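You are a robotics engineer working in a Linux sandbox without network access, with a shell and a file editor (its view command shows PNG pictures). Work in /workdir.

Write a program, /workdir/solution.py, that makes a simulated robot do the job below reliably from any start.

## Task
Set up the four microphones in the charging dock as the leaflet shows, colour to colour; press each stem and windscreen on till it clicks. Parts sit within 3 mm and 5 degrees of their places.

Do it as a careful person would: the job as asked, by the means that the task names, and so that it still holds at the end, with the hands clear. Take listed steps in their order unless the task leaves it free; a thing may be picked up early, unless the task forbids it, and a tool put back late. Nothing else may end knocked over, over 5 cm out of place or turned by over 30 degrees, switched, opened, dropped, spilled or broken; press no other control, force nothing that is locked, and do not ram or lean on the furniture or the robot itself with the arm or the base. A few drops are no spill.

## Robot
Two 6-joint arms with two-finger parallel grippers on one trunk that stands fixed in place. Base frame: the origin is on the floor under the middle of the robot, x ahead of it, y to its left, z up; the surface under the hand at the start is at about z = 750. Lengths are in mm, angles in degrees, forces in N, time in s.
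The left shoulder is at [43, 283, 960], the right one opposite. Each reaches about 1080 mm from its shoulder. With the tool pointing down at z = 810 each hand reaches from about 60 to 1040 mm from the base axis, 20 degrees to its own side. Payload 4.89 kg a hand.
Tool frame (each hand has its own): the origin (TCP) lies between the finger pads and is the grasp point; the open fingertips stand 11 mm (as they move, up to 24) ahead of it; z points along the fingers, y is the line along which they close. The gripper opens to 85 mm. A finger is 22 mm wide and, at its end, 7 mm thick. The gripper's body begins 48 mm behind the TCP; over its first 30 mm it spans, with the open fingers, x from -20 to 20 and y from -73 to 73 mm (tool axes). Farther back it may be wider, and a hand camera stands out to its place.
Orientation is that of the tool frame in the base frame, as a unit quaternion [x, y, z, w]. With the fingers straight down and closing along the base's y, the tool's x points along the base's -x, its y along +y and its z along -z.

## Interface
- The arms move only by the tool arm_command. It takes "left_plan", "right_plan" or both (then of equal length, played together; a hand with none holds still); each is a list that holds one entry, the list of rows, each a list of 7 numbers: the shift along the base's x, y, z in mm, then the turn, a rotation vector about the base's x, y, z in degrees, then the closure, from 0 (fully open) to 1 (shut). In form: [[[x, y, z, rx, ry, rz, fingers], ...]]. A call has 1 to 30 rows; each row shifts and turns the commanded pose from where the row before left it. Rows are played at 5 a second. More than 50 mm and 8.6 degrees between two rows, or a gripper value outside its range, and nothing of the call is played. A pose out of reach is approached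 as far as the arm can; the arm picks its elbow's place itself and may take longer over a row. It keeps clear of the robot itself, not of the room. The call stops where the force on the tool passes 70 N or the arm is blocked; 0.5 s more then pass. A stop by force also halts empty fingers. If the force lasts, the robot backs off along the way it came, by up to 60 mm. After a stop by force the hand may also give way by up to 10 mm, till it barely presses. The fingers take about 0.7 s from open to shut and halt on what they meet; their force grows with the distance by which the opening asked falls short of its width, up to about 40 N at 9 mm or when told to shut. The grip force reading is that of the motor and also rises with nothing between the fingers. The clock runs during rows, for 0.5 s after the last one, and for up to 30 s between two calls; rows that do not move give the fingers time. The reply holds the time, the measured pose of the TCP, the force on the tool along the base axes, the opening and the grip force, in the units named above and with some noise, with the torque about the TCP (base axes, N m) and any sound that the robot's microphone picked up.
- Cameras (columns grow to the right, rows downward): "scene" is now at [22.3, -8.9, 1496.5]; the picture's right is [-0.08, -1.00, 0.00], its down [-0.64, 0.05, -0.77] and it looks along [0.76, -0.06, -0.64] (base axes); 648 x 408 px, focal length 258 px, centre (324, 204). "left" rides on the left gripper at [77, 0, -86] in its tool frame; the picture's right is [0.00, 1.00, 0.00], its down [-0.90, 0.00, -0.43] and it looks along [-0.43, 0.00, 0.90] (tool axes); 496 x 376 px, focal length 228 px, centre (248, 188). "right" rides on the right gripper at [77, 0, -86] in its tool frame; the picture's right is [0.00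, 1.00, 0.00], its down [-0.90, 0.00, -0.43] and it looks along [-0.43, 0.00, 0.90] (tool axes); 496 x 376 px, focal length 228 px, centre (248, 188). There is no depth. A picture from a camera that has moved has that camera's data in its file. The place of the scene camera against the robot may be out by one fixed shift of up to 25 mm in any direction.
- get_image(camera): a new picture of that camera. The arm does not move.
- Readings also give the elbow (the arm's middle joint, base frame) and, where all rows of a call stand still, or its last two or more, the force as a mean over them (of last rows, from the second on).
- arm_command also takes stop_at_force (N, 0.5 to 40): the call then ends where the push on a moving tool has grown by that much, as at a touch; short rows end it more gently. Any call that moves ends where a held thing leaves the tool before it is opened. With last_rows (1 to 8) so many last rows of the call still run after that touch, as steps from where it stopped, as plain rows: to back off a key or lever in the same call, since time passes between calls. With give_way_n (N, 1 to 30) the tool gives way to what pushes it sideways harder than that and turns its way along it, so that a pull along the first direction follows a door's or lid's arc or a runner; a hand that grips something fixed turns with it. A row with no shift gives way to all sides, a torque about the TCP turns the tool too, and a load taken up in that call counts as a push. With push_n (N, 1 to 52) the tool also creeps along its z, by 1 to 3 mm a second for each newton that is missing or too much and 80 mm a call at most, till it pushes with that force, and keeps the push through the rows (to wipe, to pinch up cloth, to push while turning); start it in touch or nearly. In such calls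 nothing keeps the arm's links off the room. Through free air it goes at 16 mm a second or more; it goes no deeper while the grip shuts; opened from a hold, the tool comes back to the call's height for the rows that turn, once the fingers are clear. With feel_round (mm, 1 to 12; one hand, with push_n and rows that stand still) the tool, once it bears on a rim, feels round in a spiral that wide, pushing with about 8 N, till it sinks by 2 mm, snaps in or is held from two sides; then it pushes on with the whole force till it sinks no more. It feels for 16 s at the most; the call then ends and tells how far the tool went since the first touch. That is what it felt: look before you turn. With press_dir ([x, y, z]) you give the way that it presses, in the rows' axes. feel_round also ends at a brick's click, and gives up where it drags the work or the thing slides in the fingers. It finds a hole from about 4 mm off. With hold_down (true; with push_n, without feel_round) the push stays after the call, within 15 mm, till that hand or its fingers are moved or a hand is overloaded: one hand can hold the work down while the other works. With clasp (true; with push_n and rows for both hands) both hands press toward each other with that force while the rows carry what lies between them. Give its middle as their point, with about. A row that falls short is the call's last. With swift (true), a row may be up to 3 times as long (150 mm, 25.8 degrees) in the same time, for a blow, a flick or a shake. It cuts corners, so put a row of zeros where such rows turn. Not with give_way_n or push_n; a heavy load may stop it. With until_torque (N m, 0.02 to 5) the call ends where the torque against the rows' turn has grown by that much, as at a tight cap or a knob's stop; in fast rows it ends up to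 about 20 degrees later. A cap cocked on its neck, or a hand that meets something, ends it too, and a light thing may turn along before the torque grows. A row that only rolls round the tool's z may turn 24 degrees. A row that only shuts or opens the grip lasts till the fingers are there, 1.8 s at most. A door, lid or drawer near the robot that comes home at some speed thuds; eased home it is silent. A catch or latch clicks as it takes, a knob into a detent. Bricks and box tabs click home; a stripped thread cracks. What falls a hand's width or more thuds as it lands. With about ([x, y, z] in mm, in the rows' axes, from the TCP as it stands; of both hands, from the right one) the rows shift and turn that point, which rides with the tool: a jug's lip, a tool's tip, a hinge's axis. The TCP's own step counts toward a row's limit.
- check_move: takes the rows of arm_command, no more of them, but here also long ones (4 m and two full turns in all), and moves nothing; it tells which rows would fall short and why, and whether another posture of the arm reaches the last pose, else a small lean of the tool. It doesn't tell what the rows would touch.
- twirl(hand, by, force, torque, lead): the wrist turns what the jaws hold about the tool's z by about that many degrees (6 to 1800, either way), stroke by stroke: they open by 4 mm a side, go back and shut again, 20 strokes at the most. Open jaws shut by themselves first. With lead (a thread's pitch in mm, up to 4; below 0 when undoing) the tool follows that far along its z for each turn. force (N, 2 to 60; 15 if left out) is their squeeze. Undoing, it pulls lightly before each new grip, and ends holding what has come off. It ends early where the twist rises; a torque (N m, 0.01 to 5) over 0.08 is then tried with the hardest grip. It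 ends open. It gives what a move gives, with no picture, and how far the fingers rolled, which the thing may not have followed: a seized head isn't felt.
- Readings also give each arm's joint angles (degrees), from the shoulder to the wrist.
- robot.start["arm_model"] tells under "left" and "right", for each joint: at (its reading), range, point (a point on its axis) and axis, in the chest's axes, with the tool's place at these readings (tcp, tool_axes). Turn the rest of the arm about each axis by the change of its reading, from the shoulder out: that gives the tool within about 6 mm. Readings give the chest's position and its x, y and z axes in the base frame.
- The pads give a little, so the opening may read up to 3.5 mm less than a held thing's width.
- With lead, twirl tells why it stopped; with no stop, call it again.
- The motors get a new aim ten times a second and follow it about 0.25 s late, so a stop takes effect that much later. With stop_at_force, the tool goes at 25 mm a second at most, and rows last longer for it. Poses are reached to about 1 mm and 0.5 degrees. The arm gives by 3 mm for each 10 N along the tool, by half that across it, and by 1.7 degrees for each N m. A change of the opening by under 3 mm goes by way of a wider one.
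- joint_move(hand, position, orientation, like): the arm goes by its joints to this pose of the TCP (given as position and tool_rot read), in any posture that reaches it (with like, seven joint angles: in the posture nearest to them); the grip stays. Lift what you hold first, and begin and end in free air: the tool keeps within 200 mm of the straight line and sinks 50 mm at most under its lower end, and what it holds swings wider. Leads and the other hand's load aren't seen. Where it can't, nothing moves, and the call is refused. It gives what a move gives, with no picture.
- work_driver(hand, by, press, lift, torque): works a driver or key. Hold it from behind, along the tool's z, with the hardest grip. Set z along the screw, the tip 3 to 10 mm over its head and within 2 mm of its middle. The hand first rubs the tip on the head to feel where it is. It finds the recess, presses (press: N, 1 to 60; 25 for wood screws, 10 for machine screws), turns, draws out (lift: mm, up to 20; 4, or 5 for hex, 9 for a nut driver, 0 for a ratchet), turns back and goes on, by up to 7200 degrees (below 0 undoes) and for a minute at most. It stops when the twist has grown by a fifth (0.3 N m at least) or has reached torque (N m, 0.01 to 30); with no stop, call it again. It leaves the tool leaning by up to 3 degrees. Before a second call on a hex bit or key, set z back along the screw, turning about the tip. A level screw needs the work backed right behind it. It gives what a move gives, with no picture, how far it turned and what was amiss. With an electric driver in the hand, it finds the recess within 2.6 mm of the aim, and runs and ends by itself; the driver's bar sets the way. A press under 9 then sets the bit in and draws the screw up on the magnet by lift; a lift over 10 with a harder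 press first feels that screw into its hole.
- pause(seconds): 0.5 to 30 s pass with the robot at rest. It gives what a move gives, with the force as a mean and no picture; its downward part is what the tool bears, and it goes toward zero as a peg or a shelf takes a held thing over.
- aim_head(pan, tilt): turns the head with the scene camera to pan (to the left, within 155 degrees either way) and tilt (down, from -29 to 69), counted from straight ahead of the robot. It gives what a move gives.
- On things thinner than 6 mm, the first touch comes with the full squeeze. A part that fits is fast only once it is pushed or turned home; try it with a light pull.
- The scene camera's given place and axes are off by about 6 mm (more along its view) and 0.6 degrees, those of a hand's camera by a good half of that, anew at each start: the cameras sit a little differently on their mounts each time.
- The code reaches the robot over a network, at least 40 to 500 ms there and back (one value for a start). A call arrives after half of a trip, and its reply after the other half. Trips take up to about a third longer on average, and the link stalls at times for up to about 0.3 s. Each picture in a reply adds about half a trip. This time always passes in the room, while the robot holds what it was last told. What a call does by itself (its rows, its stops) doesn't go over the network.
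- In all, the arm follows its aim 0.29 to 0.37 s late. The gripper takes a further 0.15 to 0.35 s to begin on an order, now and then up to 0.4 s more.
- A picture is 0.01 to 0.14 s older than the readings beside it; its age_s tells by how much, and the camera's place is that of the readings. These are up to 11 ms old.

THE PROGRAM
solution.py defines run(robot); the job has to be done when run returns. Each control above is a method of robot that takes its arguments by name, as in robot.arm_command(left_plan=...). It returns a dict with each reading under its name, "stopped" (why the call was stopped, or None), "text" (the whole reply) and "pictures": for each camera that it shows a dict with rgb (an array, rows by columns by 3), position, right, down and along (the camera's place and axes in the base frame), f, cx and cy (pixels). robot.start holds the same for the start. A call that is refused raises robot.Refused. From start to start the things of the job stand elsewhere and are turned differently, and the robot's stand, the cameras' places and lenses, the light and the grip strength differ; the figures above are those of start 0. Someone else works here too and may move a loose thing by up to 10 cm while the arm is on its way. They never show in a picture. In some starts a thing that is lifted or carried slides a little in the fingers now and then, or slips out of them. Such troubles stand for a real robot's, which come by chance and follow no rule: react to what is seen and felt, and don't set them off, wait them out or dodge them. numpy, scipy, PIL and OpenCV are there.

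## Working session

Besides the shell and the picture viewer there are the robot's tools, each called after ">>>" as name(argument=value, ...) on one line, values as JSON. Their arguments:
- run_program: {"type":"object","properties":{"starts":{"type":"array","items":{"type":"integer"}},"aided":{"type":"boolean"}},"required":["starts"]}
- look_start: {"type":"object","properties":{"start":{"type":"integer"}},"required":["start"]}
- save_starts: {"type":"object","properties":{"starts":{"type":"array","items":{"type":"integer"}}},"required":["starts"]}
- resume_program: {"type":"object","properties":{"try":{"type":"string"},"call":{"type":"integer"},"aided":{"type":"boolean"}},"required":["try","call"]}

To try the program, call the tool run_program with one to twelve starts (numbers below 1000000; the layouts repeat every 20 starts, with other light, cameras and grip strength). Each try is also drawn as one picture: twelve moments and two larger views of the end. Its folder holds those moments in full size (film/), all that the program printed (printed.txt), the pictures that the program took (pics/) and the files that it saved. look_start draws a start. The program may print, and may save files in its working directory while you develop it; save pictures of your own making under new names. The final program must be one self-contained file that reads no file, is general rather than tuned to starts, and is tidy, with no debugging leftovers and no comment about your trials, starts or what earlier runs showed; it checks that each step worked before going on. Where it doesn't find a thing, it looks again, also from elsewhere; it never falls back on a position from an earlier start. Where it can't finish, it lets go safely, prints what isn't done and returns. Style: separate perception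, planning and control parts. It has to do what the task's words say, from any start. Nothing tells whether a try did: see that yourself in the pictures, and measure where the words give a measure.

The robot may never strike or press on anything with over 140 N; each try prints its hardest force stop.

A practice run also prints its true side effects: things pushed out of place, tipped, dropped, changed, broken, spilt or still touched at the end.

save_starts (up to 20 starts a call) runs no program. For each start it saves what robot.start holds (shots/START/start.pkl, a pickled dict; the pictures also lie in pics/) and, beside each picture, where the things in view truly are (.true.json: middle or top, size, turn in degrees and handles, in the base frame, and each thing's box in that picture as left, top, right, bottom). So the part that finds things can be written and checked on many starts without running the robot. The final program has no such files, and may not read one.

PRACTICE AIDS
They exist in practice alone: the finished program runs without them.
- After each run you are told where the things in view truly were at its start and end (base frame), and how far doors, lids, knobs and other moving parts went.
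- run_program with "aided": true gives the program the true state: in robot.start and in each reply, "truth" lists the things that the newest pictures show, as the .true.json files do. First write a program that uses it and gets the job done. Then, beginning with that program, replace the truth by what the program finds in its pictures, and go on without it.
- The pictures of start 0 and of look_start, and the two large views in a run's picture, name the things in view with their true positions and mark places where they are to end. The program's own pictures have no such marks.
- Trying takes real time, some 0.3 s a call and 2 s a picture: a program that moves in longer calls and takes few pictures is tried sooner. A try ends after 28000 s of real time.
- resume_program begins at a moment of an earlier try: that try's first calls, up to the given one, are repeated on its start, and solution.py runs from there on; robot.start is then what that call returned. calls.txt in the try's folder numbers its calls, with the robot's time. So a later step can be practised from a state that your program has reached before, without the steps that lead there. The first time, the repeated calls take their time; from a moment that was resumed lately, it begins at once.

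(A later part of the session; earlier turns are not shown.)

View /workdir/runs/005_start0/film.png

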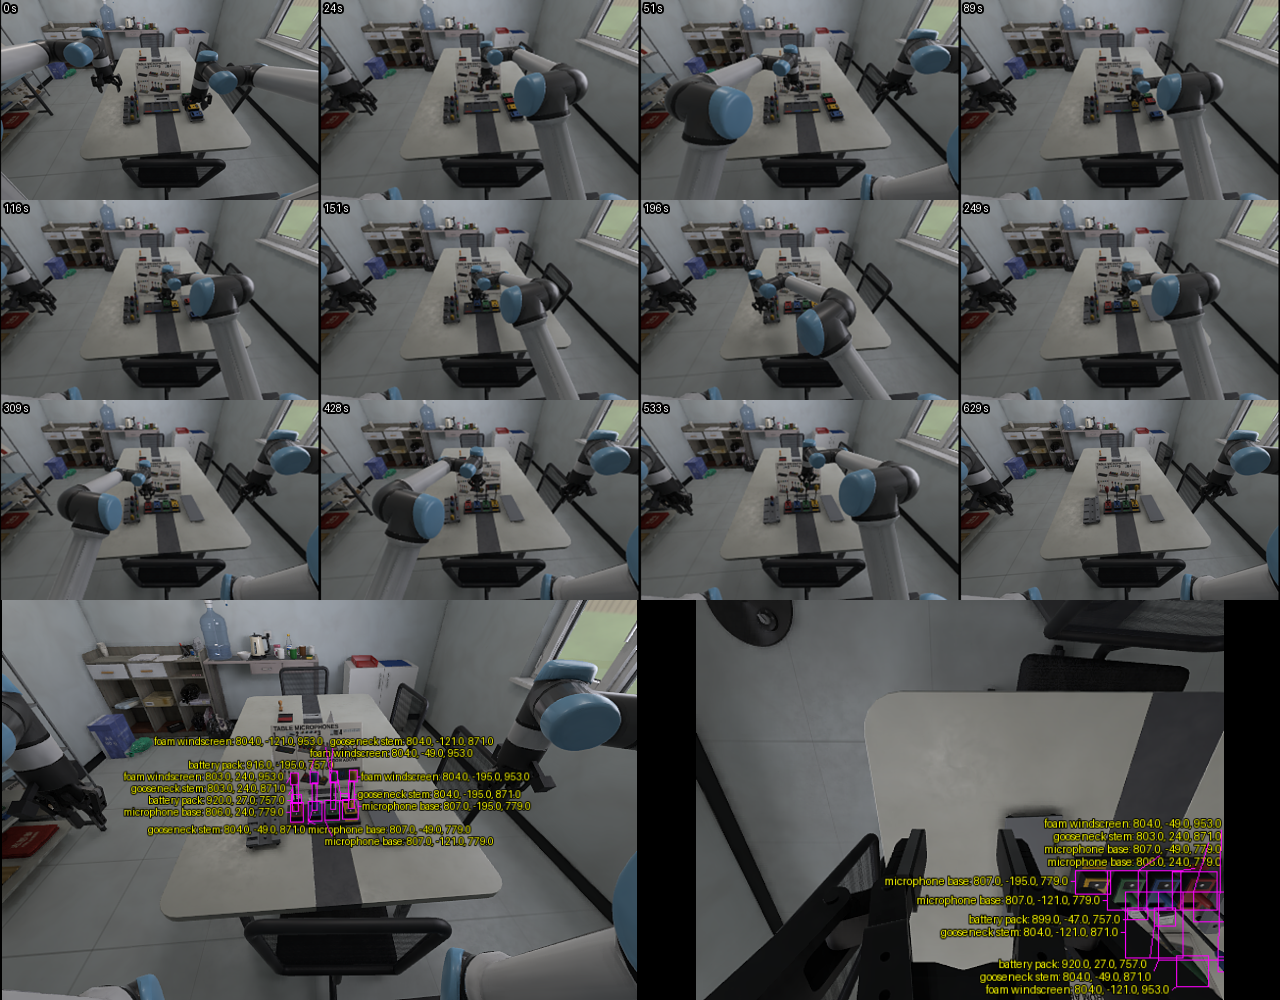

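```bash
cd /workdir/runs/005_start0; grep -n "=====" printed.txt; sed -n 1,115p printed.txt | cut -c1-230
```

```text
72:===== yellow base Grasp(hand='right', lean=0, pick_yaw=0, place_yaw=0, merit=np.float64(5.719839047880195))
97:===== green base Grasp(hand='right', lean=0, pick_yaw=0, place_yaw=0, merit=np.float64(5.573924624763709))
126:===== blue base Grasp(hand='right', lean=0, pick_yaw=0, place_yaw=0, merit=np.float64(5.72068483603101))
152:===== red base Grasp(hand='right', lean=0, pick_yaw=0, place_yaw=0, merit=np.float64(5.720689965442045))
178:===== yellow battery Grasp(hand='right', lean=0, pick_yaw=0, place_yaw=0, merit=np.float64(4.533276646791749))
200:===== green battery Grasp(hand='right', lean=10, pick_yaw=0, place_yaw=0, merit=np.float64(2.3332576263508904))
230:===== blue battery Grasp(hand='left', lean=5, pick_yaw=0, place_yaw=0, merit=np.float64(3.4949884695363655))
253:===== red battery Grasp(hand='left', lean=0, pick_yaw=0, place_yaw=0, merit=np.float64(4.5467924566063544))
278:===== yellow stem Grasp(hand='right', lean=20, pick_yaw=30, place_yaw=0, merit=np.float64(2.768890737254302))
314:===== green stem Grasp(hand='right', lean=0, pick_yaw=0, place_yaw=0, merit=np.float64(5.999660663857661))
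351:===== blue stem Grasp(hand='left', lean=10, pick_yaw=-15, place_yaw=0, merit=np.float64(3.9596335692371216))
385:===== red stem Grasp(hand='left', lean=0, pick_yaw=0, place_yaw=0, merit=np.float64(5.999802165309154))
421:===== yellow windscreen Grasp(hand='right', lean=0, pick_yaw=75, place_yaw=0, merit=np.float64(5.774814397912554))
453:===== green windscreen Grasp(hand='right', lean=5, pick_yaw=75, place_yaw=0, merit=np.float64(5.024281026898521))
487:===== blue windscreen Grasp(hand='left', lean=5, pick_yaw=-75, place_yaw=-30, merit=np.float64(4.495218631316648))
520:===== red windscreen Grasp(hand='left', lean=0, pick_yaw=-75, place_yaw=0, merit=np.float64(5.538812728597142))
   [1] t2.9 l 11r d[-134.7  263.4    7.2]  at [481.1, 479.2, 1088.7] F [0.0, -0.3, 0.1] w 85.0 0.0   
   [2] t5.7 r 10r d[142.1 156.9  85.9]  at [650.6, -81.5, 1099.0] F [-0.5, 0.0, 0.5] w 85.1 0.2   
   fit dock v[3] s1.00 n508 at [809.4 -84.7 767.6] yaw -0.2 tilt 0.0 moved [ 1.4 -0.4 -4.4] 
   [4] t8.2 r 8r d[ 115.2  -43.5 -120.9]  at [765.6, -123.8, 979.3] F [0.3, 0.2, -0.9] w 85.1 0.0   
   [6] t12.1 r 15r d[  -4.1 -102.2    5.2]  at [761.2, -226.4, 983.4] F [-0.8, 0.0, 0.1] w 85.1 0.0   
   [8] t17.6 r 23r d[29.1 81.9 -5.9]  at [790.2, -144.6, 977.2] F [-0.4, 0.3, 1.1] w 85.1 0.0   
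   [10] t21.2 r 14r d[-237.3   19.9   28.9]  at [552.0, -125.9, 1007.7] F [-0.2, -0.1, 0.5] w 85.1 0.0   
   [12] t24.3 r 11r d[231.5   3.8 -29. ]  at [784.1, -122.3, 978.1] F [0.2, 0.1, -0.3] w 85.1 0.0   
   fit dock v[3, 5, 7, 9, 11, 13] s1.00 n4018 at [806.2 -85.  771.6] yaw 0.0 tilt 0.0 moved [-3.2 -0.3  4. ] 
   mount [-1.14 -0.93 -5.09] [ 0.03  0.1  -0.2 ] in tool [ 79.73  -0.93 -90.09]
   [14] t27.1 r 9r d[  14.4 -197.1   20.3]  at [797.9, -319.6, 997.8] F [-0.7, -0.1, 0.9] w 85.1 0.0   
   fit red base v[15] s1.00 n268 at [ 824.5 -328.1  769.7] yaw 93.1 tilt 0.0 moved [0.7 0.3 0.1] truth [824.0, -328.0, 787.0] yaw 3.0 tilt 0 err [ 0.5 -0.1 -0.3]
   fit red base v[15] s0.82 n268 at [ 824.6 -328.4  769.8] yaw -86.8 tilt 0.0 moved [0.8 0.  0.1] truth [824.0, -328.0, 787.0] yaw 3.0 tilt 0 err [ 0.6 -0.4 -0.2]
red base 1.0 [ 824.5 -328.1  769.7]
   fit blue base v[15] s1.00 n308 at [ 668.8 -336.6  769.8] yaw 93.1 tilt 0.0 moved [-1.4 -0.2  0.2] truth [669.0, -337.0, 787.0] yaw 3.0 tilt 0 err [-0.2  0.4 -0.2]
   fit blue base v[15] s0.67 n307 at [ 668.9 -337.   769.8] yaw -86.9 tilt 0.0 moved [-1.3 -0.6  0.1] truth [669.0, -337.0, 787.0] yaw 3.0 tilt 0 err [-0.1  0.  -0.2]
blue base 1.0 [ 668.8 -336.6  769.8]
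   fit green base v[15] s1.00 n230 at [ 902.6 -323.9  769.5] yaw 93.0 tilt 0.0 moved [ 2.3  0.2 -0.1] truth [902.0, -324.0, 787.0] yaw 3.0 tilt 0 err [ 0.7  0.1 -0.5]
   fit green base v[15] s0.86 n231 at [ 902.7 -324.2  769.5] yaw -86.5 tilt 0.0 moved [ 2.3 -0.1 -0.1] truth [902.0, -324.0, 787.0] yaw 3.0 tilt 0 err [ 0.7 -0.2 -0.5]
green base 1.0 [ 902.6 -323.9  769.5]
   fit yellow base v[15] s1.00 n320 at [ 746.6 -332.3  770. ] yaw 93.1 tilt 0.0 moved [ 0.1 -0.1  0.4] truth [746.0, -333.0, 787.0] yaw 3.0 tilt 0 err [0.6 0.7 0. ]
   fit yellow base v[15] s0.79 n320 at [ 746.5 -332.4  770.2] yaw -86.9 tilt 0.0 moved [ 0.1 -0.2  0.6] truth [746.0, -333.0, 787.0] yaw 3.0 tilt 0 err [0.5 0.6 0.2]
yellow base 1.0 [ 746.6 -332.3  770. ]
   [16] t30.8 r 13r d[-317.7 -160.6   91.9]  at [480.6, -479.1, 1092.2] F [-0.3, -0.1, 0.3] w 85.1 0.1   
   [17] t35.3 l 19r d[ 281.6 -524.2 -107.9]  at [759.7, -44.0, 982.0] F [-0.1, 0.4, 0.1] w 85.0 0.0   
   [19] t39.2 l 15r d[-1.1 99.9  5.9]  at [760.5, 56.0, 989.2] F [-0.4, 1.0, -0.3] w 85.0 0.0   
   [21] t44.6 l 23r d[ 27.6 -80.6  -9.2]  at [787.1, -25.1, 978.7] F [-0.6, 0.5, 0.2] w 85.0 0.1   
   [23] t48.3 l 14r d[-236.7  -19.7   30.5]  at [551.3, -45.3, 1007.3] F [0.2, -0.1, 0.1] w 85.0 0.0   
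   [25] t51.2 l 10r d[196.9  16.3 -28.4]  at [748.6, -27.8, 978.1] F [-0.3, 0.2, -0.6] w 85.0 0.0   
   fit dock v[18, 20, 22, 24, 26] s1.00 n3534 at [806.  -85.1 772.5] yaw 0.3 tilt 0.0 moved [-0.1 -0.1  0.9] 
   mount [-1.4  -1.48  2.09] [ 0.04  0.32 -0.21] in tool [ 77.34  -1.   -84.78]
   [27] t54.6 l 12r d[ 56.1 195.7  26.1]  at [804.1, 166.2, 1006.2] F [0.4, 0.6, -0.2] w 85.0 0.1   
   [29] t58.6 l 16r d[-12.1   8.5  -1.8]  at [792.9, 175.8, 1005.2] F [-0.4, -0.5, 0.7] w 85.0 0.0   
   fit red stem v[28, 30] s0.86 n281 at [761.4 108.9 772.6] yaw 0.0 tilt 0.1 moved [-0.6 -0.8  0.1] truth [761.0, 109.0, 860.0] yaw -84.0 tilt 0 err [0.3 0.  1.1]
   fit red stem v[28, 30] s0.86 n281 at [761.4 108.9 772.6] yaw 0.0 tilt 0.1 moved [ 0.7 -1.1  0.1] truth [761.0, 109.0, 860.0] yaw -84.0 tilt 0 err [0.3 0.  1.1]
red stem 0.86 [761.4 108.9 772.6]
   fit blue stem v[28, 30] s0.90 n321 at [916.7 125.1 772.5] yaw -0.0 tilt 0.0 moved [ 1.8 -1.5 -0. ] truth [916.0, 125.0, 860.0] yaw -84.0 tilt 0 err [0.7 0.2 1. ]
   fit blue stem v[28, 30] s0.90 n321 at [916.7 125.1 772.5] yaw 0.0 tilt 0.0 moved [ 1.6  0.1 -0. ] truth [916.0, 125.0, 860.0] yaw -84.0 tilt 0 err [0.7 0.2 1. ]
blue stem 0.9 [916.7 125.1 772.5]
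   fit green stem v[28, 30] s0.73 n295 at [683.8 100.9 772.6] yaw -0.0 tilt 0.0 moved [-1.8 -2.1  0.1] truth [684.0, 102.0, 860.0] yaw -84.0 tilt 0 err [-0.2 -1.1  1.1]
   fit green stem v[28, 30] s0.50 n20 at [597.6   3.2 772.5] yaw 0.0 tilt 0.0 moved [-13.1  -8.4   0. ] truth [684.0, 102.0, 860.0] yaw -84.0 tilt 0 err [-86.4 -98.8   1. ]
   fit green stem v[28, 30] s0.73 n295 at [683.8 100.9 772.6] yaw -0.0 tilt 0.0 moved [-3.1 -1.3  0.1] truth [684.0, 102.0, 860.0] yaw -84.0 tilt 0 err [-0.2 -1.1  1.1]
green stem 0.73 [683.8 100.9 772.6]
   fit yellow stem v[28, 30] s0.97 n284 at [839.2 117.  772.5] yaw 0.0 tilt 0.1 moved [-0.2 -2.2  0. ] truth [839.0, 117.0, 860.0] yaw -84.0 tilt 0 err [0.1 0.1 1. ]
   fit yellow stem v[28, 30] s0.83 n23 at [ 755.3 -158.4  772.5] yaw -0.0 tilt 0.0 moved [-1.  -6.1 -0. ] truth [761.0, 109.0, 860.0] yaw -84.0 tilt 0 err [  -5.7 -267.4    1. ]
   fit yellow stem v[28, 30] s0.97 n284 at [839.2 117.  772.5] yaw 0.0 tilt 0.1 moved [1.7 0.2 0. ] truth [839.0, 117.0, 860.0] yaw -84.0 tilt 0 err [0.1 0.1 1. ]
   fit yellow stem v[28, 30] s0.76 n40 at [997.1 -88.2 772.5] yaw 0.0 tilt 0.0 moved [ 17.5 -15.1   0. ] truth [916.0, 125.0, 860.0] yaw -84.0 tilt 0 err [  81.1 -213.2    1. ]
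   fit yellow stem v[28, 30] s0.76 n40 at [997.2 -88.3 772.5] yaw 0.0 tilt 0.0 moved [-6.7  6.9 -0. ] truth [916.0, 125.0, 860.0] yaw -84.0 tilt 0 err [  81.2 -213.3    1. ]
yellow stem 0.98 [839.2 117.  772.5]
   fit red windscreen v[28, 30] s0.81 n99 at [912.5 165.7 770.4] yaw 0.0 tilt 0.0 moved [-1.3  0.5 -0.2] truth [912.0, 165.0, 790.0] yaw -84.0 tilt 0 err [0.5 0.7 0.4]
   fit red windscreen v[28, 30] s0.81 n99 at [912.5 165.7 770.4] yaw 0.0 tilt 0.0 moved [-0.4  0.8 -0.2] truth [912.0, 165.0, 790.0] yaw -84.0 tilt 0 err [0.5 0.7 0.4]
red windscreen 0.81 [912.5 165.7 770.4]
   fit blue windscreen v[28, 30] s0.79 n97 at [834.8 157.7 770.5] yaw 0.0 tilt 0.0 moved [-1.   0.6 -0. ] truth [835.0, 158.0, 790.0] yaw -84.0 tilt 0 err [-0.2 -0.3  0.5]
   fit blue windscreen v[28, 30] s0.79 n97 at [834.8 157.7 770.5] yaw 0.0 tilt 0.0 moved [-0.3  1.1 -0. ] truth [835.0, 158.0, 790.0] yaw -84.0 tilt 0 err [-0.2 -0.3  0.5]
blue windscreen 0.79 [834.8 157.7 770.5]
   fit green windscreen v[28, 30] s0.79 n99 at [757.2 149.7 770.5] yaw -0.0 tilt 0.0 moved [ 0.3  0.3 -0. ] truth [757.0, 150.0, 790.0] yaw -84.0 tilt 0 err [ 0.2 -0.3  0.5]
   fit green windscreen v[28, 30] s0.55 n22 at [590.3 -13.3 770.5] yaw 0.0 tilt 0.0 moved [-11.8 -14.4   0. ] truth [680.0, 142.0, 790.0] yaw -84.0 tilt 0 err [ -89.7 -155.3    0.5]
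   fit green windscreen v[28, 30] s0.79 n99 at [757.2 149.7 770.5] yaw -0.0 tilt 0.0 moved [-0.  -0.1 -0. ] truth [757.0, 150.0, 790.0] yaw -84.0 tilt 0 err [ 0.2 -0.3  0.5]
green windscreen 0.79 [757.2 149.7 770.5]
   fit yellow windscreen v[28, 30] s1.00 n114 at [679.6 141.5 770.5] yaw -0.0 tilt 0.0 moved [ 0.1  0.4 -0.1] truth [680.0, 142.0, 790.0] yaw -84.0 tilt 0 err [-0.4 -0.5  0.5]
   fit yellow windscreen v[28, 30] s1.00 n114 at [679.6 141.5 770.5] yaw -0.0 tilt 0.0 moved [ 0.4  0.4 -0.1] truth [680.0, 142.0, 790.0] yaw -84.0 tilt 0 err [-0.4 -0.5  0.5]
   fit yellow windscreen v[28, 30] s0.60 n25 at [1017.2  -99.2  770.5] yaw 0.0 tilt 0.0 moved [ 0.2  8.2 -0. ] truth [912.0, 165.0, 790.0] yaw -84.0 tilt 0 err [ 105.2 -264.2    0.5]
yellow windscreen 1.0 [679.6 141.5 770.5]
   fit yellow battery v[28, 30] s0.82 n265 at [674.8 187.4 770.3] yaw 5.8 tilt 0.0 moved [-0.1 -0.1 -0.2] truth [675.0, 188.0, 790.0] yaw -84.0 tilt 0 err [-0.2 -0.6  0.3]
yellow battery [674.9 187.4 770.5] [674.8 187.4 770.3] 0.8150943396226416
   fit green battery v[28, 30] s0.77 n236 at [752.3 195.5 770.5] yaw 5.9 tilt 0.0 moved [-0.2 -0.  -0. ] truth [753.0, 196.0, 790.0] yaw -84.0 tilt 0 err [-0.7 -0.5  0.5]
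green battery [752.5 195.5 770.5] [752.3 195.5 770.5] 0.7711864406779662
   fit blue battery v[28, 30] s0.87 n265 at [830.4 203.9 770.5] yaw 6.2 tilt 0.0 moved [0.3 0.3 0. ] truth [830.0, 204.0, 790.0] yaw -84.0 tilt 0 err [ 0.4 -0.1  0.5]
blue battery [830.1 203.6 770.5] [830.4 203.9 770.5] 0.8716981132075472
   fit red battery v[28, 30] s0.87 n310 at [907.9 212.2 770.5] yaw 6.1 tilt 0.0 moved [ 0.3  0.5 -0.1] truth [908.0, 211.0, 790.0] yaw -84.0 tilt 0 err [-0.1  1.2  0.5]
red battery [907.6 211.6 770.5] [907.9 212.2 770.5] 0.8709677419354839
===== yellow base Grasp(hand='right', lean=0, pick_yaw=0, place_yaw=0, merit=np.float64(5.719839047880195))
   [31] t63.7 l 15r d[-312.7  304.4   85. ]  at [480.1, 481.2, 1091.4] F [-0.2, 0.4, -0.5] w 85.0 0.0   
   [32] t67.7 r 16r d[ 266.   146.8 -243.4]  at [747.5, -332.0, 847.7] F [1.1, 0.6, -0.2] w 62.3 0.0   
   fit yellow base v[33] s1.00 n511 at [ 746.4 -332.4  770.1] yaw 93.1 tilt 0.1 moved [-0.2 -0.1  0. ] truth [746.0, -333.0, 787.0] yaw 3.0 tilt 0 err [0.4 0.7 0.1]
   [34] t68.9 r 2r d[ -1.1  -0.6 -19. ]  at [746.6, -332.4, 830.1] F [0.0, 0.4, 0.0] w 62.3 0.0   
   [35] t70.0 r 2r d[-0.2  0.1 -1. ]  at [746.6, -332.7, 828.1] F [-0.2, 1.1, 0.5] w 62.3 0.1   
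   [36] t72.0 r 6r d[  0.    0.  -21.3] {'stop_at_force': 8} at [746.1, -332.9, 805.4] F [-0.4, 0.1, 0.3] w 62.3 0.1   
   [37] t74.5 r 3r d[0. 0. 0.]  at [746.1, -332.9, 805.7] F [-0.8, 0.0, 0.5] w 50.1 39.9   
   [38] t75.9 r 3r d[ 0.  0. 18.]  at [745.7, -332.7, 823.0] F [0.6, 0.7, -1.1] w 50.1 39.1   
   [39] t77.0 r 2r d[ 0.  0. 32.]  at [745.9, -334.0, 855.3] F [0.1, 0.7, -2.0] w 50.1 39.4   
   [40] t82.5 r 24r d[ 60.2 139.8 -33.4]  at [806.3, -194.2, 823.5] F [0.6, 0.4, -2.4] w 50.1 39.5   
   fit yellow base v[41] s1.00 n494 at [ 806.8 -194.2  787.7] yaw 0.4 tilt 0.7 moved [-0.1  0.2 -0.3] truth [807.0, -194.0, 805.0] yaw -90.0 tilt 0 err [-0.4 -0.1 -0.3]
in hand change [0.06 0.24 0.34] 0.43
   fit dock v[41] s0.98 n821 at [805.9 -85.2 772.1] yaw 0.0 tilt 0.1 moved [-0.1 -0.1 -0.4] 
   [42] t83.8 r 2r d[ -0.4  -0.6 -12.4]  at [805.8, -194.9, 809.5] F [-0.2, 0.0, -2.1] w 50.1 39.9   
   [43] t84.9 r 2r d[0.1 0.1 1.2]  at [806.6, -194.2, 810.8] F [0.0, 0.6, -1.5] w 50.1 39.9   
   [44] t86.1 r 2r d[-0.6 -0.5  0.1]  at [806.6, -195.3, 811.3] F [0.1, -0.2, -2.5] w 50.1 39.6   
   [45] t87.2 r 2r d[-0.6  0.4 -0.3]  at [805.7, -195.0, 810.4] F [0.0, -0.7, -2.4] w 50.1 39.7   
entry error [-0.21 -0.23 -0.56]
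   [46] t89.4 r 8r d[  0.   0. -16.] {'stop_at_force': 6} at [806.1, -194.5, 797.8] F [0.2, 0.1, 0.1] w 50.1 40.1 STOP stopped in row 8 (right hand): the force on the tool changed by as much as was asked; the commanded pose now li
seat error [ 0.62  0.13 -0.15]
   [48] t91.2 r 3r d[0. 0. 0.]  at [806.1, -194.5, 797.8] F [0.5, 0.0, -0.8] w 62.2 0.0   
   [49] t92.7 r 4r d[ 0.  0. 42.]  at [806.3, -193.3, 840.8] F [0.1, 0.9, -0.1] w 62.2 0.0   
   fit yellow base v[50] s1.00 n510 at [ 806.  -194.1  762.3] yaw -0.1 tilt 0.3 moved [0.1 0.6 0. ] truth [806.0, -194.0, 779.0] yaw -90.0 tilt 0 err [ 0.1 -0.1  0.3]
final [0.12 0.62 0.01]
===== green base Grasp(hand='right', lean=0, pick_yaw=0, place_yaw=0, merit=np.float64(5.573924624763709))
   [51] t96.8 r 16r d[  96.3 -130.9    7.5]  at [902.2, -326.4, 847.7] F [0.9, 0.3, 0.7] w 62.2 0.1   
   fit green base v[52] s1.00 n505 at [ 902.2 -323.9  769.9] yaw 93.1 tilt 0.1 moved [-0.5  0.   0.4] truth [902.0, -324.0, 787.0] yaw 3.0 tilt 0 err [ 0.2  0.2 -0.1]
   [53] t98.1 r 2r d[ -0.4   2.5 -18.9]  at [901.6, -323.7, 829.0] F [0.7, 0.1, 1.1] w 62.2 0.1   
   [54] t99.2 r 2r d[ 0.5 -0.1 -0.3]  at [902.7, -323.7, 828.0] F [0.1, 0.1, 0.3] w 62.2 0.0   
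   [55] t100.3 r 2r d[-0.4 -0.1  0.5]  at [902.8, -323.7, 828.0] F [0.1, -0.1, -0.4] w 62.2 0.0   
   [56] t101.5 r 2r d[-0.5 -0.1  0.5]  at [901.7, -323.6, 828.9] F [0.4, 0.7, 0.1] w 62.2 0.0   
   [57] t102.6 r 2r d[ 0.4 -0.2 -0.2]  at [901.7, -323.6, 828.9] F [-0.5, 0.4, 0.5] w 62.2 0.1   
   [58] t103.7 r 2r d[ 0.4 -0.2 -0.2]  at [901.7, -323.6, 828.9] F [0.3, 0.4, 0.2] w 62.2 0.1   
   [59] t105.6 r 6r d[  0.    0.  -22.3] {'stop_at_force': 8} at [902.5, -323.7, 805.8] F [0.2, 1.0, 0.0] w 62.2 0.0   
   [60] t108.0 r 3r d[0. 0. 0.]  at [902.5, -323.7, 806.0] F [0.1, -0.2, 0.9] w 50.0 39.3   
   [61] t109.3 r 3r d[ 0.  0. 18.]  at [902.8, -322.9, 824.3] F [0.0, 0.4, -2.1] w 50.0 39.7   
   [62] t110.4 r 2r d[ 0.  0. 32.]  at [902.6, -322.2, 856.3] F [-0.7, 0.2, -2.6] w 50.0 39.5   
   [63] t116.2 r 25r d[-96.6 200.2 -34.2]  at [805.8, -123.5, 822.6] F [-0.4, 0.2, -2.2] w 50.0 38.8   
   fit green base v[64] s1.00 n501 at [ 805.4 -123.5  786.5] yaw -0.0 tilt 0.4 moved [-0.1 -0.4 -0. ] truth [805.0, -124.0, 804.0] yaw -90.0 tilt 0 err [ 0.3  0.5 -0.5]
in hand change [ 0.12 -0.36  0.04] 0.42
   fit dock v[64] s1.00 n1050 at [806.1 -84.8 771.6] yaw -0.0 tilt 0.1 moved [ 0.2  0.4 -0.5] 
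   [65] t117.5 r 2r d[  0.8   2.1 -11.8]  at [806.1, -122.4, 810.0] F [-0.7, 0.4, -1.6] w 50.0 39.3   
   [66] t118.6 r 2r d[0.5 0.9 0.5]  at [807.3, -121.6, 810.1] F [-0.7, 0.6, -1.5] w 50.0 39.2   
```

```bash
cd /workdir/runs/005_start0; sed -n 178,352p printed.txt | cut -c1-260
```

```text
===== yellow battery Grasp(hand='right', lean=0, pick_yaw=0, place_yaw=0, merit=np.float64(4.533276646791749))
   [117] t196.4 r 20r d[-131.1  161.1   22.8]  at [674.8, 185.6, 865.0] F [-0.7, 0.5, -0.6] w 44.4 0.0   
   fit yellow battery v[118] s0.60 n267 at [675.7 188.8 770.3] yaw 6.4 tilt 0.0 moved [ 0.8  1.4 -0.2] truth [675.0, 188.0, 790.0] yaw -84.0 tilt 0 err [0.7 0.8 0.3]
   [119] t198.1 r 4r d[  0.9   2.8 -20.9]  at [675.0, 188.6, 843.3] F [0.7, -0.6, -0.6] w 44.4 0.0   
   [120] t199.2 r 2r d[0.5 0.2 0.6]  at [675.7, 189.3, 844.3] F [-0.1, -0.2, 0.0] w 44.4 0.1   
   [121] t201.1 r 6r d[  0.    0.  -22.3] {'stop_at_force': 8} at [675.9, 188.2, 821.9] F [-1.5, 0.4, 0.3] w 44.4 0.1   
   [122] t203.0 r 3r d[0. 0. 0.]  at [675.8, 188.3, 822.1] F [0.0, 0.7, -0.4] w 36.0 39.7   
   [123] t204.3 r 3r d[ 0.  0. 18.]  at [675.7, 188.8, 840.3] F [0.2, -0.6, 0.3] w 36.0 40.7   
   [124] t205.5 r 2r d[ 0.  0. 37.]  at [675.9, 188.1, 876.5] F [0.6, 0.1, -0.4] w 36.0 39.9   
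   [125] t211.2 r 24r d[ 160.6 -382.8  -14.7]  at [836.2, -193.4, 860.5] F [-0.2, 0.0, -0.7] w 36.0 39.5   
   fit yellow battery v[126] s0.69 n278 at [ 838.  -192.7  803.1] yaw 0.1 tilt 1.6 moved [ 2.5 -0.1 -5.7] truth [835.0, -193.0, 828.0] yaw -90.0 tilt 0 err [ 3.6  0.3 -4.9]
in hand change [-2.5  -0.06  5.66] 1.4
   fit yellow base v[126] s1.00 n430 at [ 806.  -194.2  762.4] yaw -0.1 tilt 0.2 moved [-0.  -0.1  0.2] truth [806.0, -194.0, 779.0] yaw -90.0 tilt 0 err [ 0.1 -0.2  0.4]
   [127] t212.5 r 2r d[-3.3 -1.4 -3.8]  at [832.6, -195.2, 857.1] F [-0.1, 0.2, -0.6] w 36.0 39.6   
   [128] t213.6 r 2r d[ 0.1  0.5 -0.4]  at [832.7, -194.3, 857.2] F [-0.5, -0.2, -0.4] w 36.0 39.9   
entry error [-0.04  0.27  0.62]
   [129] t215.5 r 14r d[  0.   0. -34.] {'stop_at_force': 6} at [833.0, -195.1, 848.3] F [0.2, -0.6, 0.5] w 36.0 39.8 STOP stopped in row 7 (right hand): the force on the tool changed by as much as was asked; the commanded pose now lies on the row's line, as f
seat error [ 0.6  -0.3  22.74]
   [131] t217.3 r 3r d[0. 0. 0.]  at [832.9, -195.1, 848.3] F [0.0, -0.4, 0.1] w 43.6 0.0   
   [132] t218.9 r 4r d[ 0.  0. 42.]  at [833.0, -194.3, 889.9] F [0.5, 0.3, 0.2] w 43.6 0.0   
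   fit yellow battery v[133] s0.45 n191 at [ 835.8 -194.4  768.2] yaw -0.5 tilt 0.3 moved [-0.3 -0.1 -0.1] truth [916.0, -195.0, 757.0] yaw -104.0 tilt 90 err [-80.1   0.7  31.2]
final [-0.28 -0.11 -0.14]
===== green battery Grasp(hand='right', lean=10, pick_yaw=0, place_yaw=0, merit=np.float64(2.3332576263508904))
   [134] t223.8 r 19r d[-83.3 389.2 -26. ]  at [748.9, 194.2, 862.7] F [-0.2, -0.1, -0.2] w 43.6 0.0   
   fit green battery v[135] s0.56 n282 at [753.3 196.2 770.3] yaw 5.4 tilt 0.0 moved [ 0.8  0.8 -0.2] truth [753.0, 196.0, 790.0] yaw -84.0 tilt 0 err [0.3 0.2 0.3]
   [136] t225.1 r 2r d[  1.5   1.7 -19.1]  at [749.8, 195.1, 844.3] F [0.2, 0.1, 0.8] w 43.6 0.0   
   [137] t226.2 r 2r d[ 0.4  0.7 -0.4]  at [750.8, 196.0, 844.6] F [-0.4, -0.4, -0.3] w 43.6 0.1   
   [138] t227.3 r 2r d[-0.4 -0.  -0.7]  at [750.8, 195.7, 843.4] F [-1.0, -0.3, -0.3] w 43.6 0.1   
   [139] t228.4 r 2r d[-0.4  0.2  0.3]  at [749.7, 195.9, 844.3] F [-0.4, 0.3, 0.0] w 43.6 0.0   
   [140] t229.6 r 2r d[ 0.4  0.1 -0.4]  at [750.7, 195.7, 843.4] F [0.8, -0.3, 1.0] w 43.6 0.1   
   [141] t230.7 r 2r d[-0.4  0.2  0.3]  at [750.1, 196.8, 843.7] F [0.5, -0.7, 0.6] w 43.6 0.0   
   [142] t232.6 r 6r d[  0.    0.  -21.9] {'stop_at_force': 8} at [750.5, 196.7, 822.3] F [0.4, -0.2, -0.5] w 43.6 0.1   
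   [143] t234.3 r 3r d[0. 0. 0.]  at [750.5, 196.6, 822.5] F [0.5, -0.8, -0.5] w 35.9 39.4   
   [144] t235.7 r 3r d[ 0.  0. 18.]  at [750.6, 196.6, 839.7] F [-0.4, -0.2, 0.3] w 35.9 39.4   
   [145] t236.8 r 2r d[ 0.  0. 37.]  at [750.7, 197.2, 876.9] F [-0.3, -0.7, -0.8] w 35.9 39.3   
   [146] t243.2 r 26r d[  83.5 -317.8  -15.3]  at [834.3, -120.3, 861.8] F [-0.1, 0.0, -0.2] w 35.9 39.8   
   fit green battery v[147] s0.80 n273 at [ 839.7 -119.7  805. ] yaw 0.1 tilt 1.9 moved [ 3.4  1.1 -4.7] truth [836.0, -120.0, 829.0] yaw -90.0 tilt 0 err [ 4.4  0.2 -4. ]
in hand change [-2.57  1.13  5.16] 1.6
   fit green base v[147] s0.99 n465 at [ 806.6 -121.6  762. ] yaw -0.1 tilt 0.2 moved [-0.2 -0.2  0.3] truth [807.0, -122.0, 779.0] yaw -90.0 tilt 0 err [-0.4  0.5  0. ]
   [148] t244.4 r 2r d[-4.8 -1.4 -6.3]  at [829.7, -122.4, 855.0] F [-1.0, 0.8, -0.3] w 35.9 39.4   
   [149] t245.6 r 2r d[-0.4  0.6  0.3]  at [828.6, -122.0, 854.8] F [0.3, -0.1, -0.7] w 35.9 39.6   
   [150] t246.7 r 2r d[0.5 0.3 0.5]  at [829.8, -121.0, 855.7] F [0.3, 0.9, 0.6] w 35.9 39.3   
   [151] t247.8 r 2r d[-0.4 -0.5 -0.2]  at [829.8, -121.0, 855.8] F [-0.4, -0.7, -0.2] w 35.9 39.4   
   [152] t248.9 r 2r d[-0.5 -0.5 -0.3]  at [828.3, -122.4, 855.4] F [0.0, 0.7, -0.9] w 35.9 39.2   
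   [153] t250.1 r 2r d[0.7 0.6 0. ]  at [828.3, -122.3, 855.4] F [0.0, -0.1, 0.5] w 35.9 40.3   
entry error [-0.89 -0.64 -0.01]
   [154] t251.8 r 14r d[  0.   0. -34.] {'stop_at_force': 6} at [829.3, -121.4, 848.5] F [-0.6, 0.6, 0.6] w 35.9 39.7 STOP stopped in row 6 (right hand): the force on the tool changed by as much as was asked; the commanded pose now lies on the row's line, as f
seat error [ 0.23  0.38 24.11]
   [156] t253.6 r 3r d[0. 0. 0.]  at [829.2, -121.5, 848.5] F [0.2, 0.3, -0.4] w 43.6 0.0   
   [157] t255.1 r 4r d[ 0.  0. 42.]  at [828.7, -121.4, 890.5] F [-0.5, 0.4, 0.1] w 43.6 0.0   
   fit green battery v[158] s0.60 n195 at [ 835.6 -121.4  766.9] yaw -0.7 tilt 0.2 moved [-1.   0.2 -1. ] truth [916.0, -195.0, 757.0] yaw -104.0 tilt 90 err [-80.4  73.6  29.9]
final [-1.04  0.21 -1.04]
===== blue battery Grasp(hand='left', lean=5, pick_yaw=0, place_yaw=0, merit=np.float64(3.4949884695363655))
   [159] t259.4 r 17r d[-348.6 -358.8  199.4]  at [480.8, -479.2, 1090.5] F [-0.3, -0.2, -0.2] w 43.6 0.2   
   [160] t263.6 l 17r d[ 348.4 -277.8 -227.2]  at [830.0, 203.0, 861.9] F [0.5, 0.9, -0.8] w 43.9 0.1   
   fit blue battery v[161] s0.64 n289 at [831.3 203.8 770.2] yaw 5.9 tilt 0.0 moved [ 1.2  0.3 -0.3] truth [830.0, 204.0, 790.0] yaw -84.0 tilt 0 err [ 1.3 -0.2  0.2]
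   [162] t264.8 l 2r d[ -0.2   0.6 -18.2]  at [829.9, 203.3, 845.5] F [-0.2, -0.1, 0.5] w 43.9 0.0   
   [163] t265.9 l 2r d[-0.1  0.3 -1.3]  at [829.8, 203.3, 843.6] F [-0.8, -0.3, -0.7] w 43.9 0.1   
   [164] t267.9 l 6r d[  0.    0.  -21.7] {'stop_at_force': 8} at [828.3, 204.3, 821.3] F [-0.5, 0.4, 0.4] w 43.9 0.0   
   [165] t269.8 l 3r d[0. 0. 0.]  at [828.2, 204.3, 821.4] F [0.0, -0.9, 0.7] w 36.1 39.9   
   [166] t271.1 l 3r d[ 0.  0. 18.]  at [828.2, 204.5, 840.9] F [-0.2, -0.1, -1.2] w 36.1 39.9   
   [167] t272.2 l 2r d[ 0.  0. 37.]  at [828.2, 204.4, 878.1] F [-0.6, 0.2, -0.4] w 36.1 39.8   
   [168] t276.9 l 19r d[   5.3 -251.5  -17.4]  at [832.7, -46.4, 858.7] F [0.0, -0.4, -0.9] w 36.1 39.5   
   fit blue battery v[169] s0.70 n296 at [836.9 -46.1 803.4] yaw 0.2 tilt 1.9 moved [ 1.7  1.1 -4.2] truth [834.0, -46.0, 827.0] yaw -90.0 tilt 0 err [ 3.6 -0.1 -3.7]
in hand change [-1.32  1.08  4.29] 1.59
   fit blue base v[169] s0.95 n467 at [806.  -48.8 762.4] yaw 0.4 tilt 0.2 moved [-0.2 -0.7  0.7] truth [806.0, -48.0, 779.0] yaw -90.0 tilt 0 err [ 0.1 -0.8  0.4]
   [170] t278.2 l 2r d[-2.5 -2.4 -4.2]  at [830.8, -49.9, 855.4] F [-0.9, 0.0, -0.2] w 36.1 39.7   
   [171] t279.4 l 2r d[-0.4  1.  -0.8]  at [830.2, -48.9, 854.5] F [0.2, -0.7, -0.8] w 36.1 39.7   
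entry error [-0.12 -0.19  0.08]
   [172] t281.1 l 14r d[  0.   0. -34.] {'stop_at_force': 6} at [831.1, -49.0, 847.6] F [0.7, 0.4, 0.2] w 36.1 40.1 STOP stopped in row 6 (left hand): the force on the tool changed by as much as was asked; the commanded pose now lies on the row's line, as far 
seat error [ 0.78 -0.29 24.18]
   [174] t283.3 l 3r d[0. 0. 0.]  at [831.1, -49.0, 847.7] F [-0.6, 0.1, 0.1] w 43.6 0.1   
   [175] t284.8 l 4r d[ 0.  0. 42.]  at [830.1, -48.9, 889.6] F [-0.6, -0.6, 0.4] w 43.6 0.0   
   fit blue battery v[176] s0.36 n203 at [835.3 -48.4 769.4] yaw 0.6 tilt 0.2 moved [-0.8  0.2  1.1] truth [899.0, -47.0, 757.0] yaw -79.0 tilt 90 err [-63.7  -1.4  32.4]
final [-0.76  0.16  1.1 ]
===== red battery Grasp(hand='left', lean=0, pick_yaw=0, place_yaw=0, merit=np.float64(4.5467924566063544))
   [177] t289.4 l 17r d[ 77.4 260.8 -25.4]  at [907.5, 212.6, 863.7] F [-0.1, -0.2, 0.7] w 43.6 0.1   
   fit red battery v[178] s0.86 n279 at [908.7 211.6 770.3] yaw 5.7 tilt 0.0 moved [ 1.1 -0.1 -0.2] truth [908.0, 211.0, 790.0] yaw -84.0 tilt 0 err [0.7 0.6 0.3]
   [179] t290.6 l 2r d[  1.4  -1.2 -19.4]  at [909.6, 211.3, 845.3] F [-0.2, 0.9, 0.7] w 43.6 0.0   
   [180] t291.8 l 2r d[-0.7  0.2 -1. ]  at [909.0, 211.7, 844.4] F [0.1, -0.4, -0.7] w 43.6 0.0   
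   [181] t293.7 l 6r d[  0.    0.  -22.4] {'stop_at_force': 8} at [908.6, 210.5, 821.8] F [0.4, -0.1, 0.1] w 43.6 0.0   
   [182] t295.4 l 3r d[0. 0. 0.]  at [908.7, 210.5, 822.0] F [-0.5, -0.4, 0.1] w 35.8 40.0   
   [183] t296.7 l 3r d[ 0.  0. 18.]  at [907.8, 211.7, 839.0] F [0.0, 0.0, -0.5] w 35.8 40.4   
   [184] t297.9 l 2r d[ 0.  0. 37.]  at [908.6, 210.4, 877.2] F [0.5, -0.2, -0.6] w 35.8 39.8   
   [185] t303.6 l 23r d[ -73.6 -186.3  -16. ]  at [834.3, 24.8, 860.9] F [0.3, 0.0, -0.6] w 35.8 39.2   
   fit red battery v[186] s0.78 n276 at [836.3  25.3 804.3] yaw 0.3 tilt 2.0 moved [ 2.2 -0.6 -5.2] truth [833.0, 25.0, 829.0] yaw -90.0 tilt 0 err [ 4.   0.3 -4.7]
in hand change [-2.2  -0.59  5.21] 1.86
   fit red base v[186] s1.00 n442 at [804.8  24.3 762.4] yaw 0.1 tilt 0.1 moved [-0.2 -0.9  0.7] truth [805.0, 25.0, 779.0] yaw -90.0 tilt 0 err [-0.1 -0.7  0.4]
   [187] t304.9 l 2r d[-3.4 -0.9 -5.1]  at [831.2, 24.0, 855.9] F [-0.1, -0.2, -0.6] w 35.8 40.0   
   [188] t306.0 l 2r d[-0.6  0.1  0. ]  at [831.2, 24.0, 855.9] F [0.0, 0.4, -1.5] w 35.8 39.4   
   [189] t307.1 l 2r d[-0.6  0.1  0. ]  at [830.3, 24.0, 854.6] F [-1.1, -0.3, -0.7] w 35.8 39.8   
   [190] t308.2 l 2r d[0.2 0.1 1.1]  at [831.3, 24.0, 855.9] F [-0.2, 0.0, -0.4] w 35.8 40.0   
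   [191] t309.3 l 2r d[-0.6  0.1  0. ]  at [830.4, 24.0, 855.7] F [0.5, 0.3, -0.3] w 35.8 39.8   
entry error [-0.1  -0.06 -0.23]
   [192] t311.1 l 14r d[  0.   0. -34.] {'stop_at_force': 6} at [829.6, 24.2, 848.1] F [0.0, -0.2, -0.1] w 35.8 39.9 STOP stopped in row 6 (left hand): the force on the tool changed by as much as was asked; the commanded pose now lies on the row's line, as far
seat error [-0.9   0.14 23.17]
   [194] t313.0 l 3r d[0. 0. 0.]  at [829.6, 24.2, 848.1] F [1.0, 0.5, -0.4] w 43.7 0.1   
   [195] t314.5 l 4r d[ 0.  0. 42.]  at [829.5, 24.1, 889.6] F [0.2, 1.0, -0.4] w 43.7 0.1   
   fit red battery v[196] s0.43 n199 at [834.4  24.1 768.4] yaw -0.1 tilt 0.1 moved [-0.4 -0.3  0. ] truth [920.0, 27.0, 757.0] yaw -76.0 tilt 90 err [-85.6  -2.9  31.4]
final [-0.43 -0.28  0.03]
===== yellow stem Grasp(hand='right', lean=20, pick_yaw=30, place_yaw=0, merit=np.float64(2.768890737254302))
   [197] t320.8 l 24r d[-349.1  456.   200.5]  at [480.6, 478.9, 1090.8] F [0.0, 0.0, 0.1] w 43.7 0.0   
   [198] t325.8 r 21r d[354.  593.9 -97.8]  at [834.3, 114.0, 990.9] F [0.9, 0.5, -0.1] w 29.6 0.0   
   fit yellow stem v[199] s0.96 n182 at [838.5 116.8 772.5] yaw -0.0 tilt 0.2 moved [-0.6 -0.2 -0. ] truth [839.0, 117.0, 861.0] yaw -84.0 tilt 0 err [-0.7 -0.2 -0. ]
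   [200] t327.0 r 2r d[ -0.2   0.2 -18. ]  at [833.9, 113.0, 974.0] F [-0.5, -0.4, 0.2] w 29.6 0.0   
   [201] t328.1 r 2r d[-0.   1.1 -1.1]  at [834.3, 115.0, 973.1] F [-0.3, -0.2, -0.3] w 29.6 0.1   
   [202] t329.2 r 2r d[-0.4 -0.5 -0.4]  at [834.3, 114.9, 973.0] F [-0.1, -0.6, 0.3] w 29.6 0.1   
   [203] t330.4 r 2r d[-0.4 -0.4 -0.3]  at [834.1, 115.0, 971.7] F [-0.1, -0.8, -0.3] w 29.6 0.0   
   [204] t331.5 r 2r d[-0.2 -0.5  0.7]  at [834.3, 114.9, 973.1] F [0.7, 0.9, 0.6] w 29.6 0.0   
   [205] t332.7 r 2r d[-0.4 -0.4 -0.4]  at [833.0, 114.1, 972.6] F [0.5, -0.1, 0.8] w 29.6 0.1   
   [206] t334.6 r 6r d[  0.   0. -22.] {'stop_at_force': 8} at [833.1, 114.3, 950.2] F [-0.5, 0.0, 0.7] w 29.6 0.2   
   [207] t336.5 r 3r d[0. 0. 0.]  at [833.2, 114.3, 950.1] F [0.3, 0.1, 0.0] w 11.6 40.3   
   [208] t337.9 r 3r d[ 0.  0. 18.]  at [832.9, 114.3, 968.1] F [-0.4, -0.2, -1.4] w 11.6 39.5   
   [209] t339.0 r 2r d[ 0.  0. 32.]  at [833.1, 113.7, 1000.4] F [0.7, 0.4, 0.0] w 11.6 39.8   
   [210] t343.3 r 18r d[ -35.8 -307.2  -12.2]  at [797.0, -191.5, 988.6] F [0.9, 0.1, 0.7] w 11.6 39.3   
   fit yellow stem v[211] s0.60 n176 at [ 801.2 -191.5  810.5] yaw -30.0 tilt 0.3 moved [-0.5  0.2 -0. ] truth [803.0, -192.0, 899.0] yaw -114.0 tilt 0 err [-1.3  0.7  0. ]
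in hand change [ 0.43  0.17 -0.15] 0.21
   fit yellow base v[211] s1.00 n266 at [ 805.7 -194.3  762.5] yaw -0.1 tilt 0.2 moved [-0.4 -0.1  0. ] truth [806.0, -194.0, 779.0] yaw -90.0 tilt 0 err [-0.3 -0.3  0.5]
   [212] t344.6 r 2r d[  0.2  -2.9 -11. ]  at [796.9, -194.3, 977.5] F [0.3, -0.6, -0.8] w 11.6 40.3   
entry error [-0.11 -0.14  0.24]
   [213] t346.9 r 9r d[  0.   0. -21.] {'stop_at_force': 6} at [797.3, -194.9, 960.2] F [-0.5, 0.5, -0.2] w 11.6 39.8 STOP stopped in row 9 (right hand): the force on the tool changed by as much as was asked; the commanded pose now lies on the row's line, as f
seat error [ 0.7  -0.74  0.95]
   [214] t348.4 r 4r d[ 0.   0.  -1.5]  at [797.1, -194.9, 960.2] F [0.3, 0.0, 2.4] w 11.6 39.8   
seat error [ 0.5  -0.74  0.95]
   [215] t349.9 r 4r d[ 0.   0.  -1.5]  at [797.1, -194.8, 960.2] F [-0.3, 0.2, 6.1] w 11.6 39.7   
seat error [ 0.5  -0.64  0.95]
   [216] t351.5 r 4r d[ 0.   0.  -1.5]  at [797.0, -194.8, 960.2] F [-0.4, 0.2, 7.7] w 11.6 39.9   
seat error [ 0.4  -0.64  0.95]
   [217] t353.0 r 4r d[ 0.   0.  -1.5]  at [797.0, -194.8, 960.1] F [-0.1, -0.1, 12.2] w 11.6 40.1   
seat error [ 0.75 -0.64  0.86]
   [218] t354.5 r 4r d[ 0.   0.  -1.5]  at [797.0, -195.1, 960.1] F [0.4, 1.6, 12.2] w 11.6 40.0   
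seat error [ 0.75 -0.59  0.86]
   [220] t356.8 r 3r d[0. 0. 0.]  at [797.1, -195.1, 960.2] F [0.9, 0.5, 0.0] w 30.4 0.1   
   [221] t358.3 r 4r d[ 0.  0. 42.]  at [797.0, -196.0, 994.3] F [-0.7, 0.0, 0.1] w 30.4 0.0   
   fit yellow stem v[222] s0.61 n193 at [ 801.6 -194.6  782.9] yaw -0.1 tilt 0.2 moved [-0.2 -0.3  1.4] truth [803.0, -195.0, 871.0] yaw -114.0 tilt 0 err [-1.1  0.6  0.4]
final [-0.17 -0.33  1.41]
===== green stem Grasp(hand='right', lean=0, pick_yaw=0, place_yaw=0, merit=np.float64(5.999660663857661))
   [223] t362.2 r 14r d[-112.9  296.3   -0.8]  at [682.3, 99.6, 994.4] F [0.3, 0.5, 0.3] w 30.4 0.0   
   fit green stem v[224] s0.69 n128 at [683.5 102.2 772.6] yaw 0.0 tilt 0.1 moved [-0.3  1.4  0. ] truth [684.0, 102.0, 861.0] yaw -84.0 tilt 0 err [-0.6  0.3  0.1]
   [225] t363.9 r 4r d[  1.2   2.3 -20.5]  at [685.6, 103.1, 973.7] F [-0.3, -0.4, -0.3] w 30.4 0.1   
   [226] t365.0 r 2r d[-1.9 -0.6 -0.1]  at [683.3, 103.2, 973.8] F [0.5, -0.5, -0.4] w 30.4 0.1   
   [227] t366.1 r 2r d[-0.1 -0.7 -0.1]  at [683.5, 102.0, 973.8] F [-0.2, 0.6, -0.4] w 30.4 0.0   
   [228] t368.0 r 6r d[  0.    0.  -22.2] {'stop_at_force': 8} at [682.9, 102.3, 951.6] F [0.0, -0.1, -0.6] w 30.4 0.1   
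   [229] t370.0 r 3r d[0. 0. 0.]  at [682.9, 102.2, 951.6] F [-0.3, -0.1, -0.1] w 11.7 39.7   
   [230] t371.3 r 3r d[ 0.  0. 18.]  at [683.6, 102.1, 968.7] F [-0.1, 0.5, -0.7] w 11.7 39.9   
   [231] t372.4 r 2r d[ 0.  0. 32.]  at [682.6, 102.8, 1000.0] F [0.2, -0.3, -0.3] w 11.7 39.4   
   [232] t375.7 r 13r d[ 120.4 -224.1  -11. ]  at [804.3, -123.4, 991.2] F [0.9, 0.2, -0.4] w 11.7 39.9   
   fit green stem v[233] s0.37 n117 at [ 802.8 -122.7  812.6] yaw -0.0 tilt 0.4 moved [-0.5 -0.1  0.1] truth [804.0, -123.0, 900.0] yaw -85.0 tilt 1 err [-0.5  0.3  1.1]
in hand change [ 0.48 -0.07 -0.13] 0.09
   fit green base v[233] s1.00 n238 at [ 806.6 -121.   762.1] yaw -0.2 tilt 0.2 moved [0.  0.6 0.1] truth [807.0, -122.0, 779.0] yaw -90.0 tilt 0 err [-0.3  1.1  0.1]
   [234] t377.0 r 2r d[ -0.9   1.9 -13.5]  at [804.8, -120.4, 977.5] F [-0.2, -0.5, -0.7] w 11.7 40.2   
   [235] t378.1 r 2r d[-1.8 -0.3  0.4]  at [801.8, -120.2, 977.0] F [-0.2, 0.1, -0.4] w 11.7 39.6   
   [236] t379.3 r 2r d[ 0.6 -0.5  0.8]  at [802.7, -120.4, 977.8] F [0.1, -0.7, -0.3] w 11.7 39.5   
   [237] t380.4 r 2r d[-0.1 -0.3  0.1]  at [802.7, -121.4, 978.9] F [0.4, -0.4, 0.2] w 11.7 39.2   
   [238] t381.5 r 2r d[-0.1  0.5 -0.8]  at [802.7, -120.3, 977.6] F [-0.4, 0.6, -0.3] w 11.7 39.8   
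   [239] t382.6 r 2r d[-0.1 -0.4  0.3]  at [802.7, -120.4, 977.7] F [0.2, 0.1, -0.8] w 11.7 39.4   
entry error [ 0.17  0.38 -0.24]
   [240] t384.8 r 9r d[  0.   0. -21.] {'stop_at_force': 6} at [802.6, -121.4, 961.9] F [1.4, -0.3, 0.8] w 11.7 39.9 STOP stopped in row 8 (right hand): the force on the tool changed by as much as was asked; the commanded pose now lies on the row's line, as fa
seat error [ 0.43 -0.62  1.96]
   [241] t386.4 r 4r d[ 0.   0.  -1.5]  at [802.6, -121.5, 961.9] F [-0.5, -0.5, 2.3] w 11.7 39.7   
seat error [ 0.43 -0.72  1.96]
   [242] t387.9 r 4r d[ 0.   0.  -1.5]  at [803.2, -121.5, 961.7] F [-1.4, -0.4, 3.5] w 11.7 39.5   
seat error [ 0.31 -0.71  1.76]
   [243] t389.4 r 4r d[ 0.   0.  -1.5]  at [803.0, -121.5, 961.7] F [-0.9, 0.0, 7.9] w 11.7 39.8   
seat error [ 0.47 -0.72  1.76]
   [244] t390.9 r 4r d[ 0.   0.  -1.5]  at [802.9, -121.4, 961.7] F [-1.3, -1.0, 11.7] w 11.7 39.6   
seat error [ 0.73 -0.62  1.76]
   [245] t392.4 r 4r d[ 0.   0.  -1.5]  at [803.0, -121.4, 961.7] F [-1.2, -1.0, 14.0] w 11.7 40.1   
seat error [ 0.83 -0.62  1.76]
   [247] t395.1 r 3r d[0. 0. 0.]  at [803.0, -121.5, 961.6] F [-0.4, 0.3, 0.2] w 30.2 0.1   
   [248] t396.6 r 4r d[ 0.  0. 42.]  at [802.9, -122.0, 996.7] F [-0.2, -0.1, 0.4] w 30.2 0.0   
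   fit green stem v[249] s0.39 n135 at [ 802.6 -121.1  783.1] yaw -0.2 tilt 0.2 moved [-0.1 -0.2  2. ] truth [804.0, -121.0, 871.0] yaw -85.0 tilt 0 err [-1.1 -0.   0.6]
final [-0.05 -0.2   1.98]
===== blue stem Grasp(hand='left', lean=10, pick_yaw=-15, place_yaw=0, merit=np.float64(3.9596335692371216))
   [250] t400.9 r 16r d[-322.8 -358.1   93.1]  at [480.5, -479.9, 1089.1] F [0.1, -0.7, -0.7] w 30.2 0.1   
```

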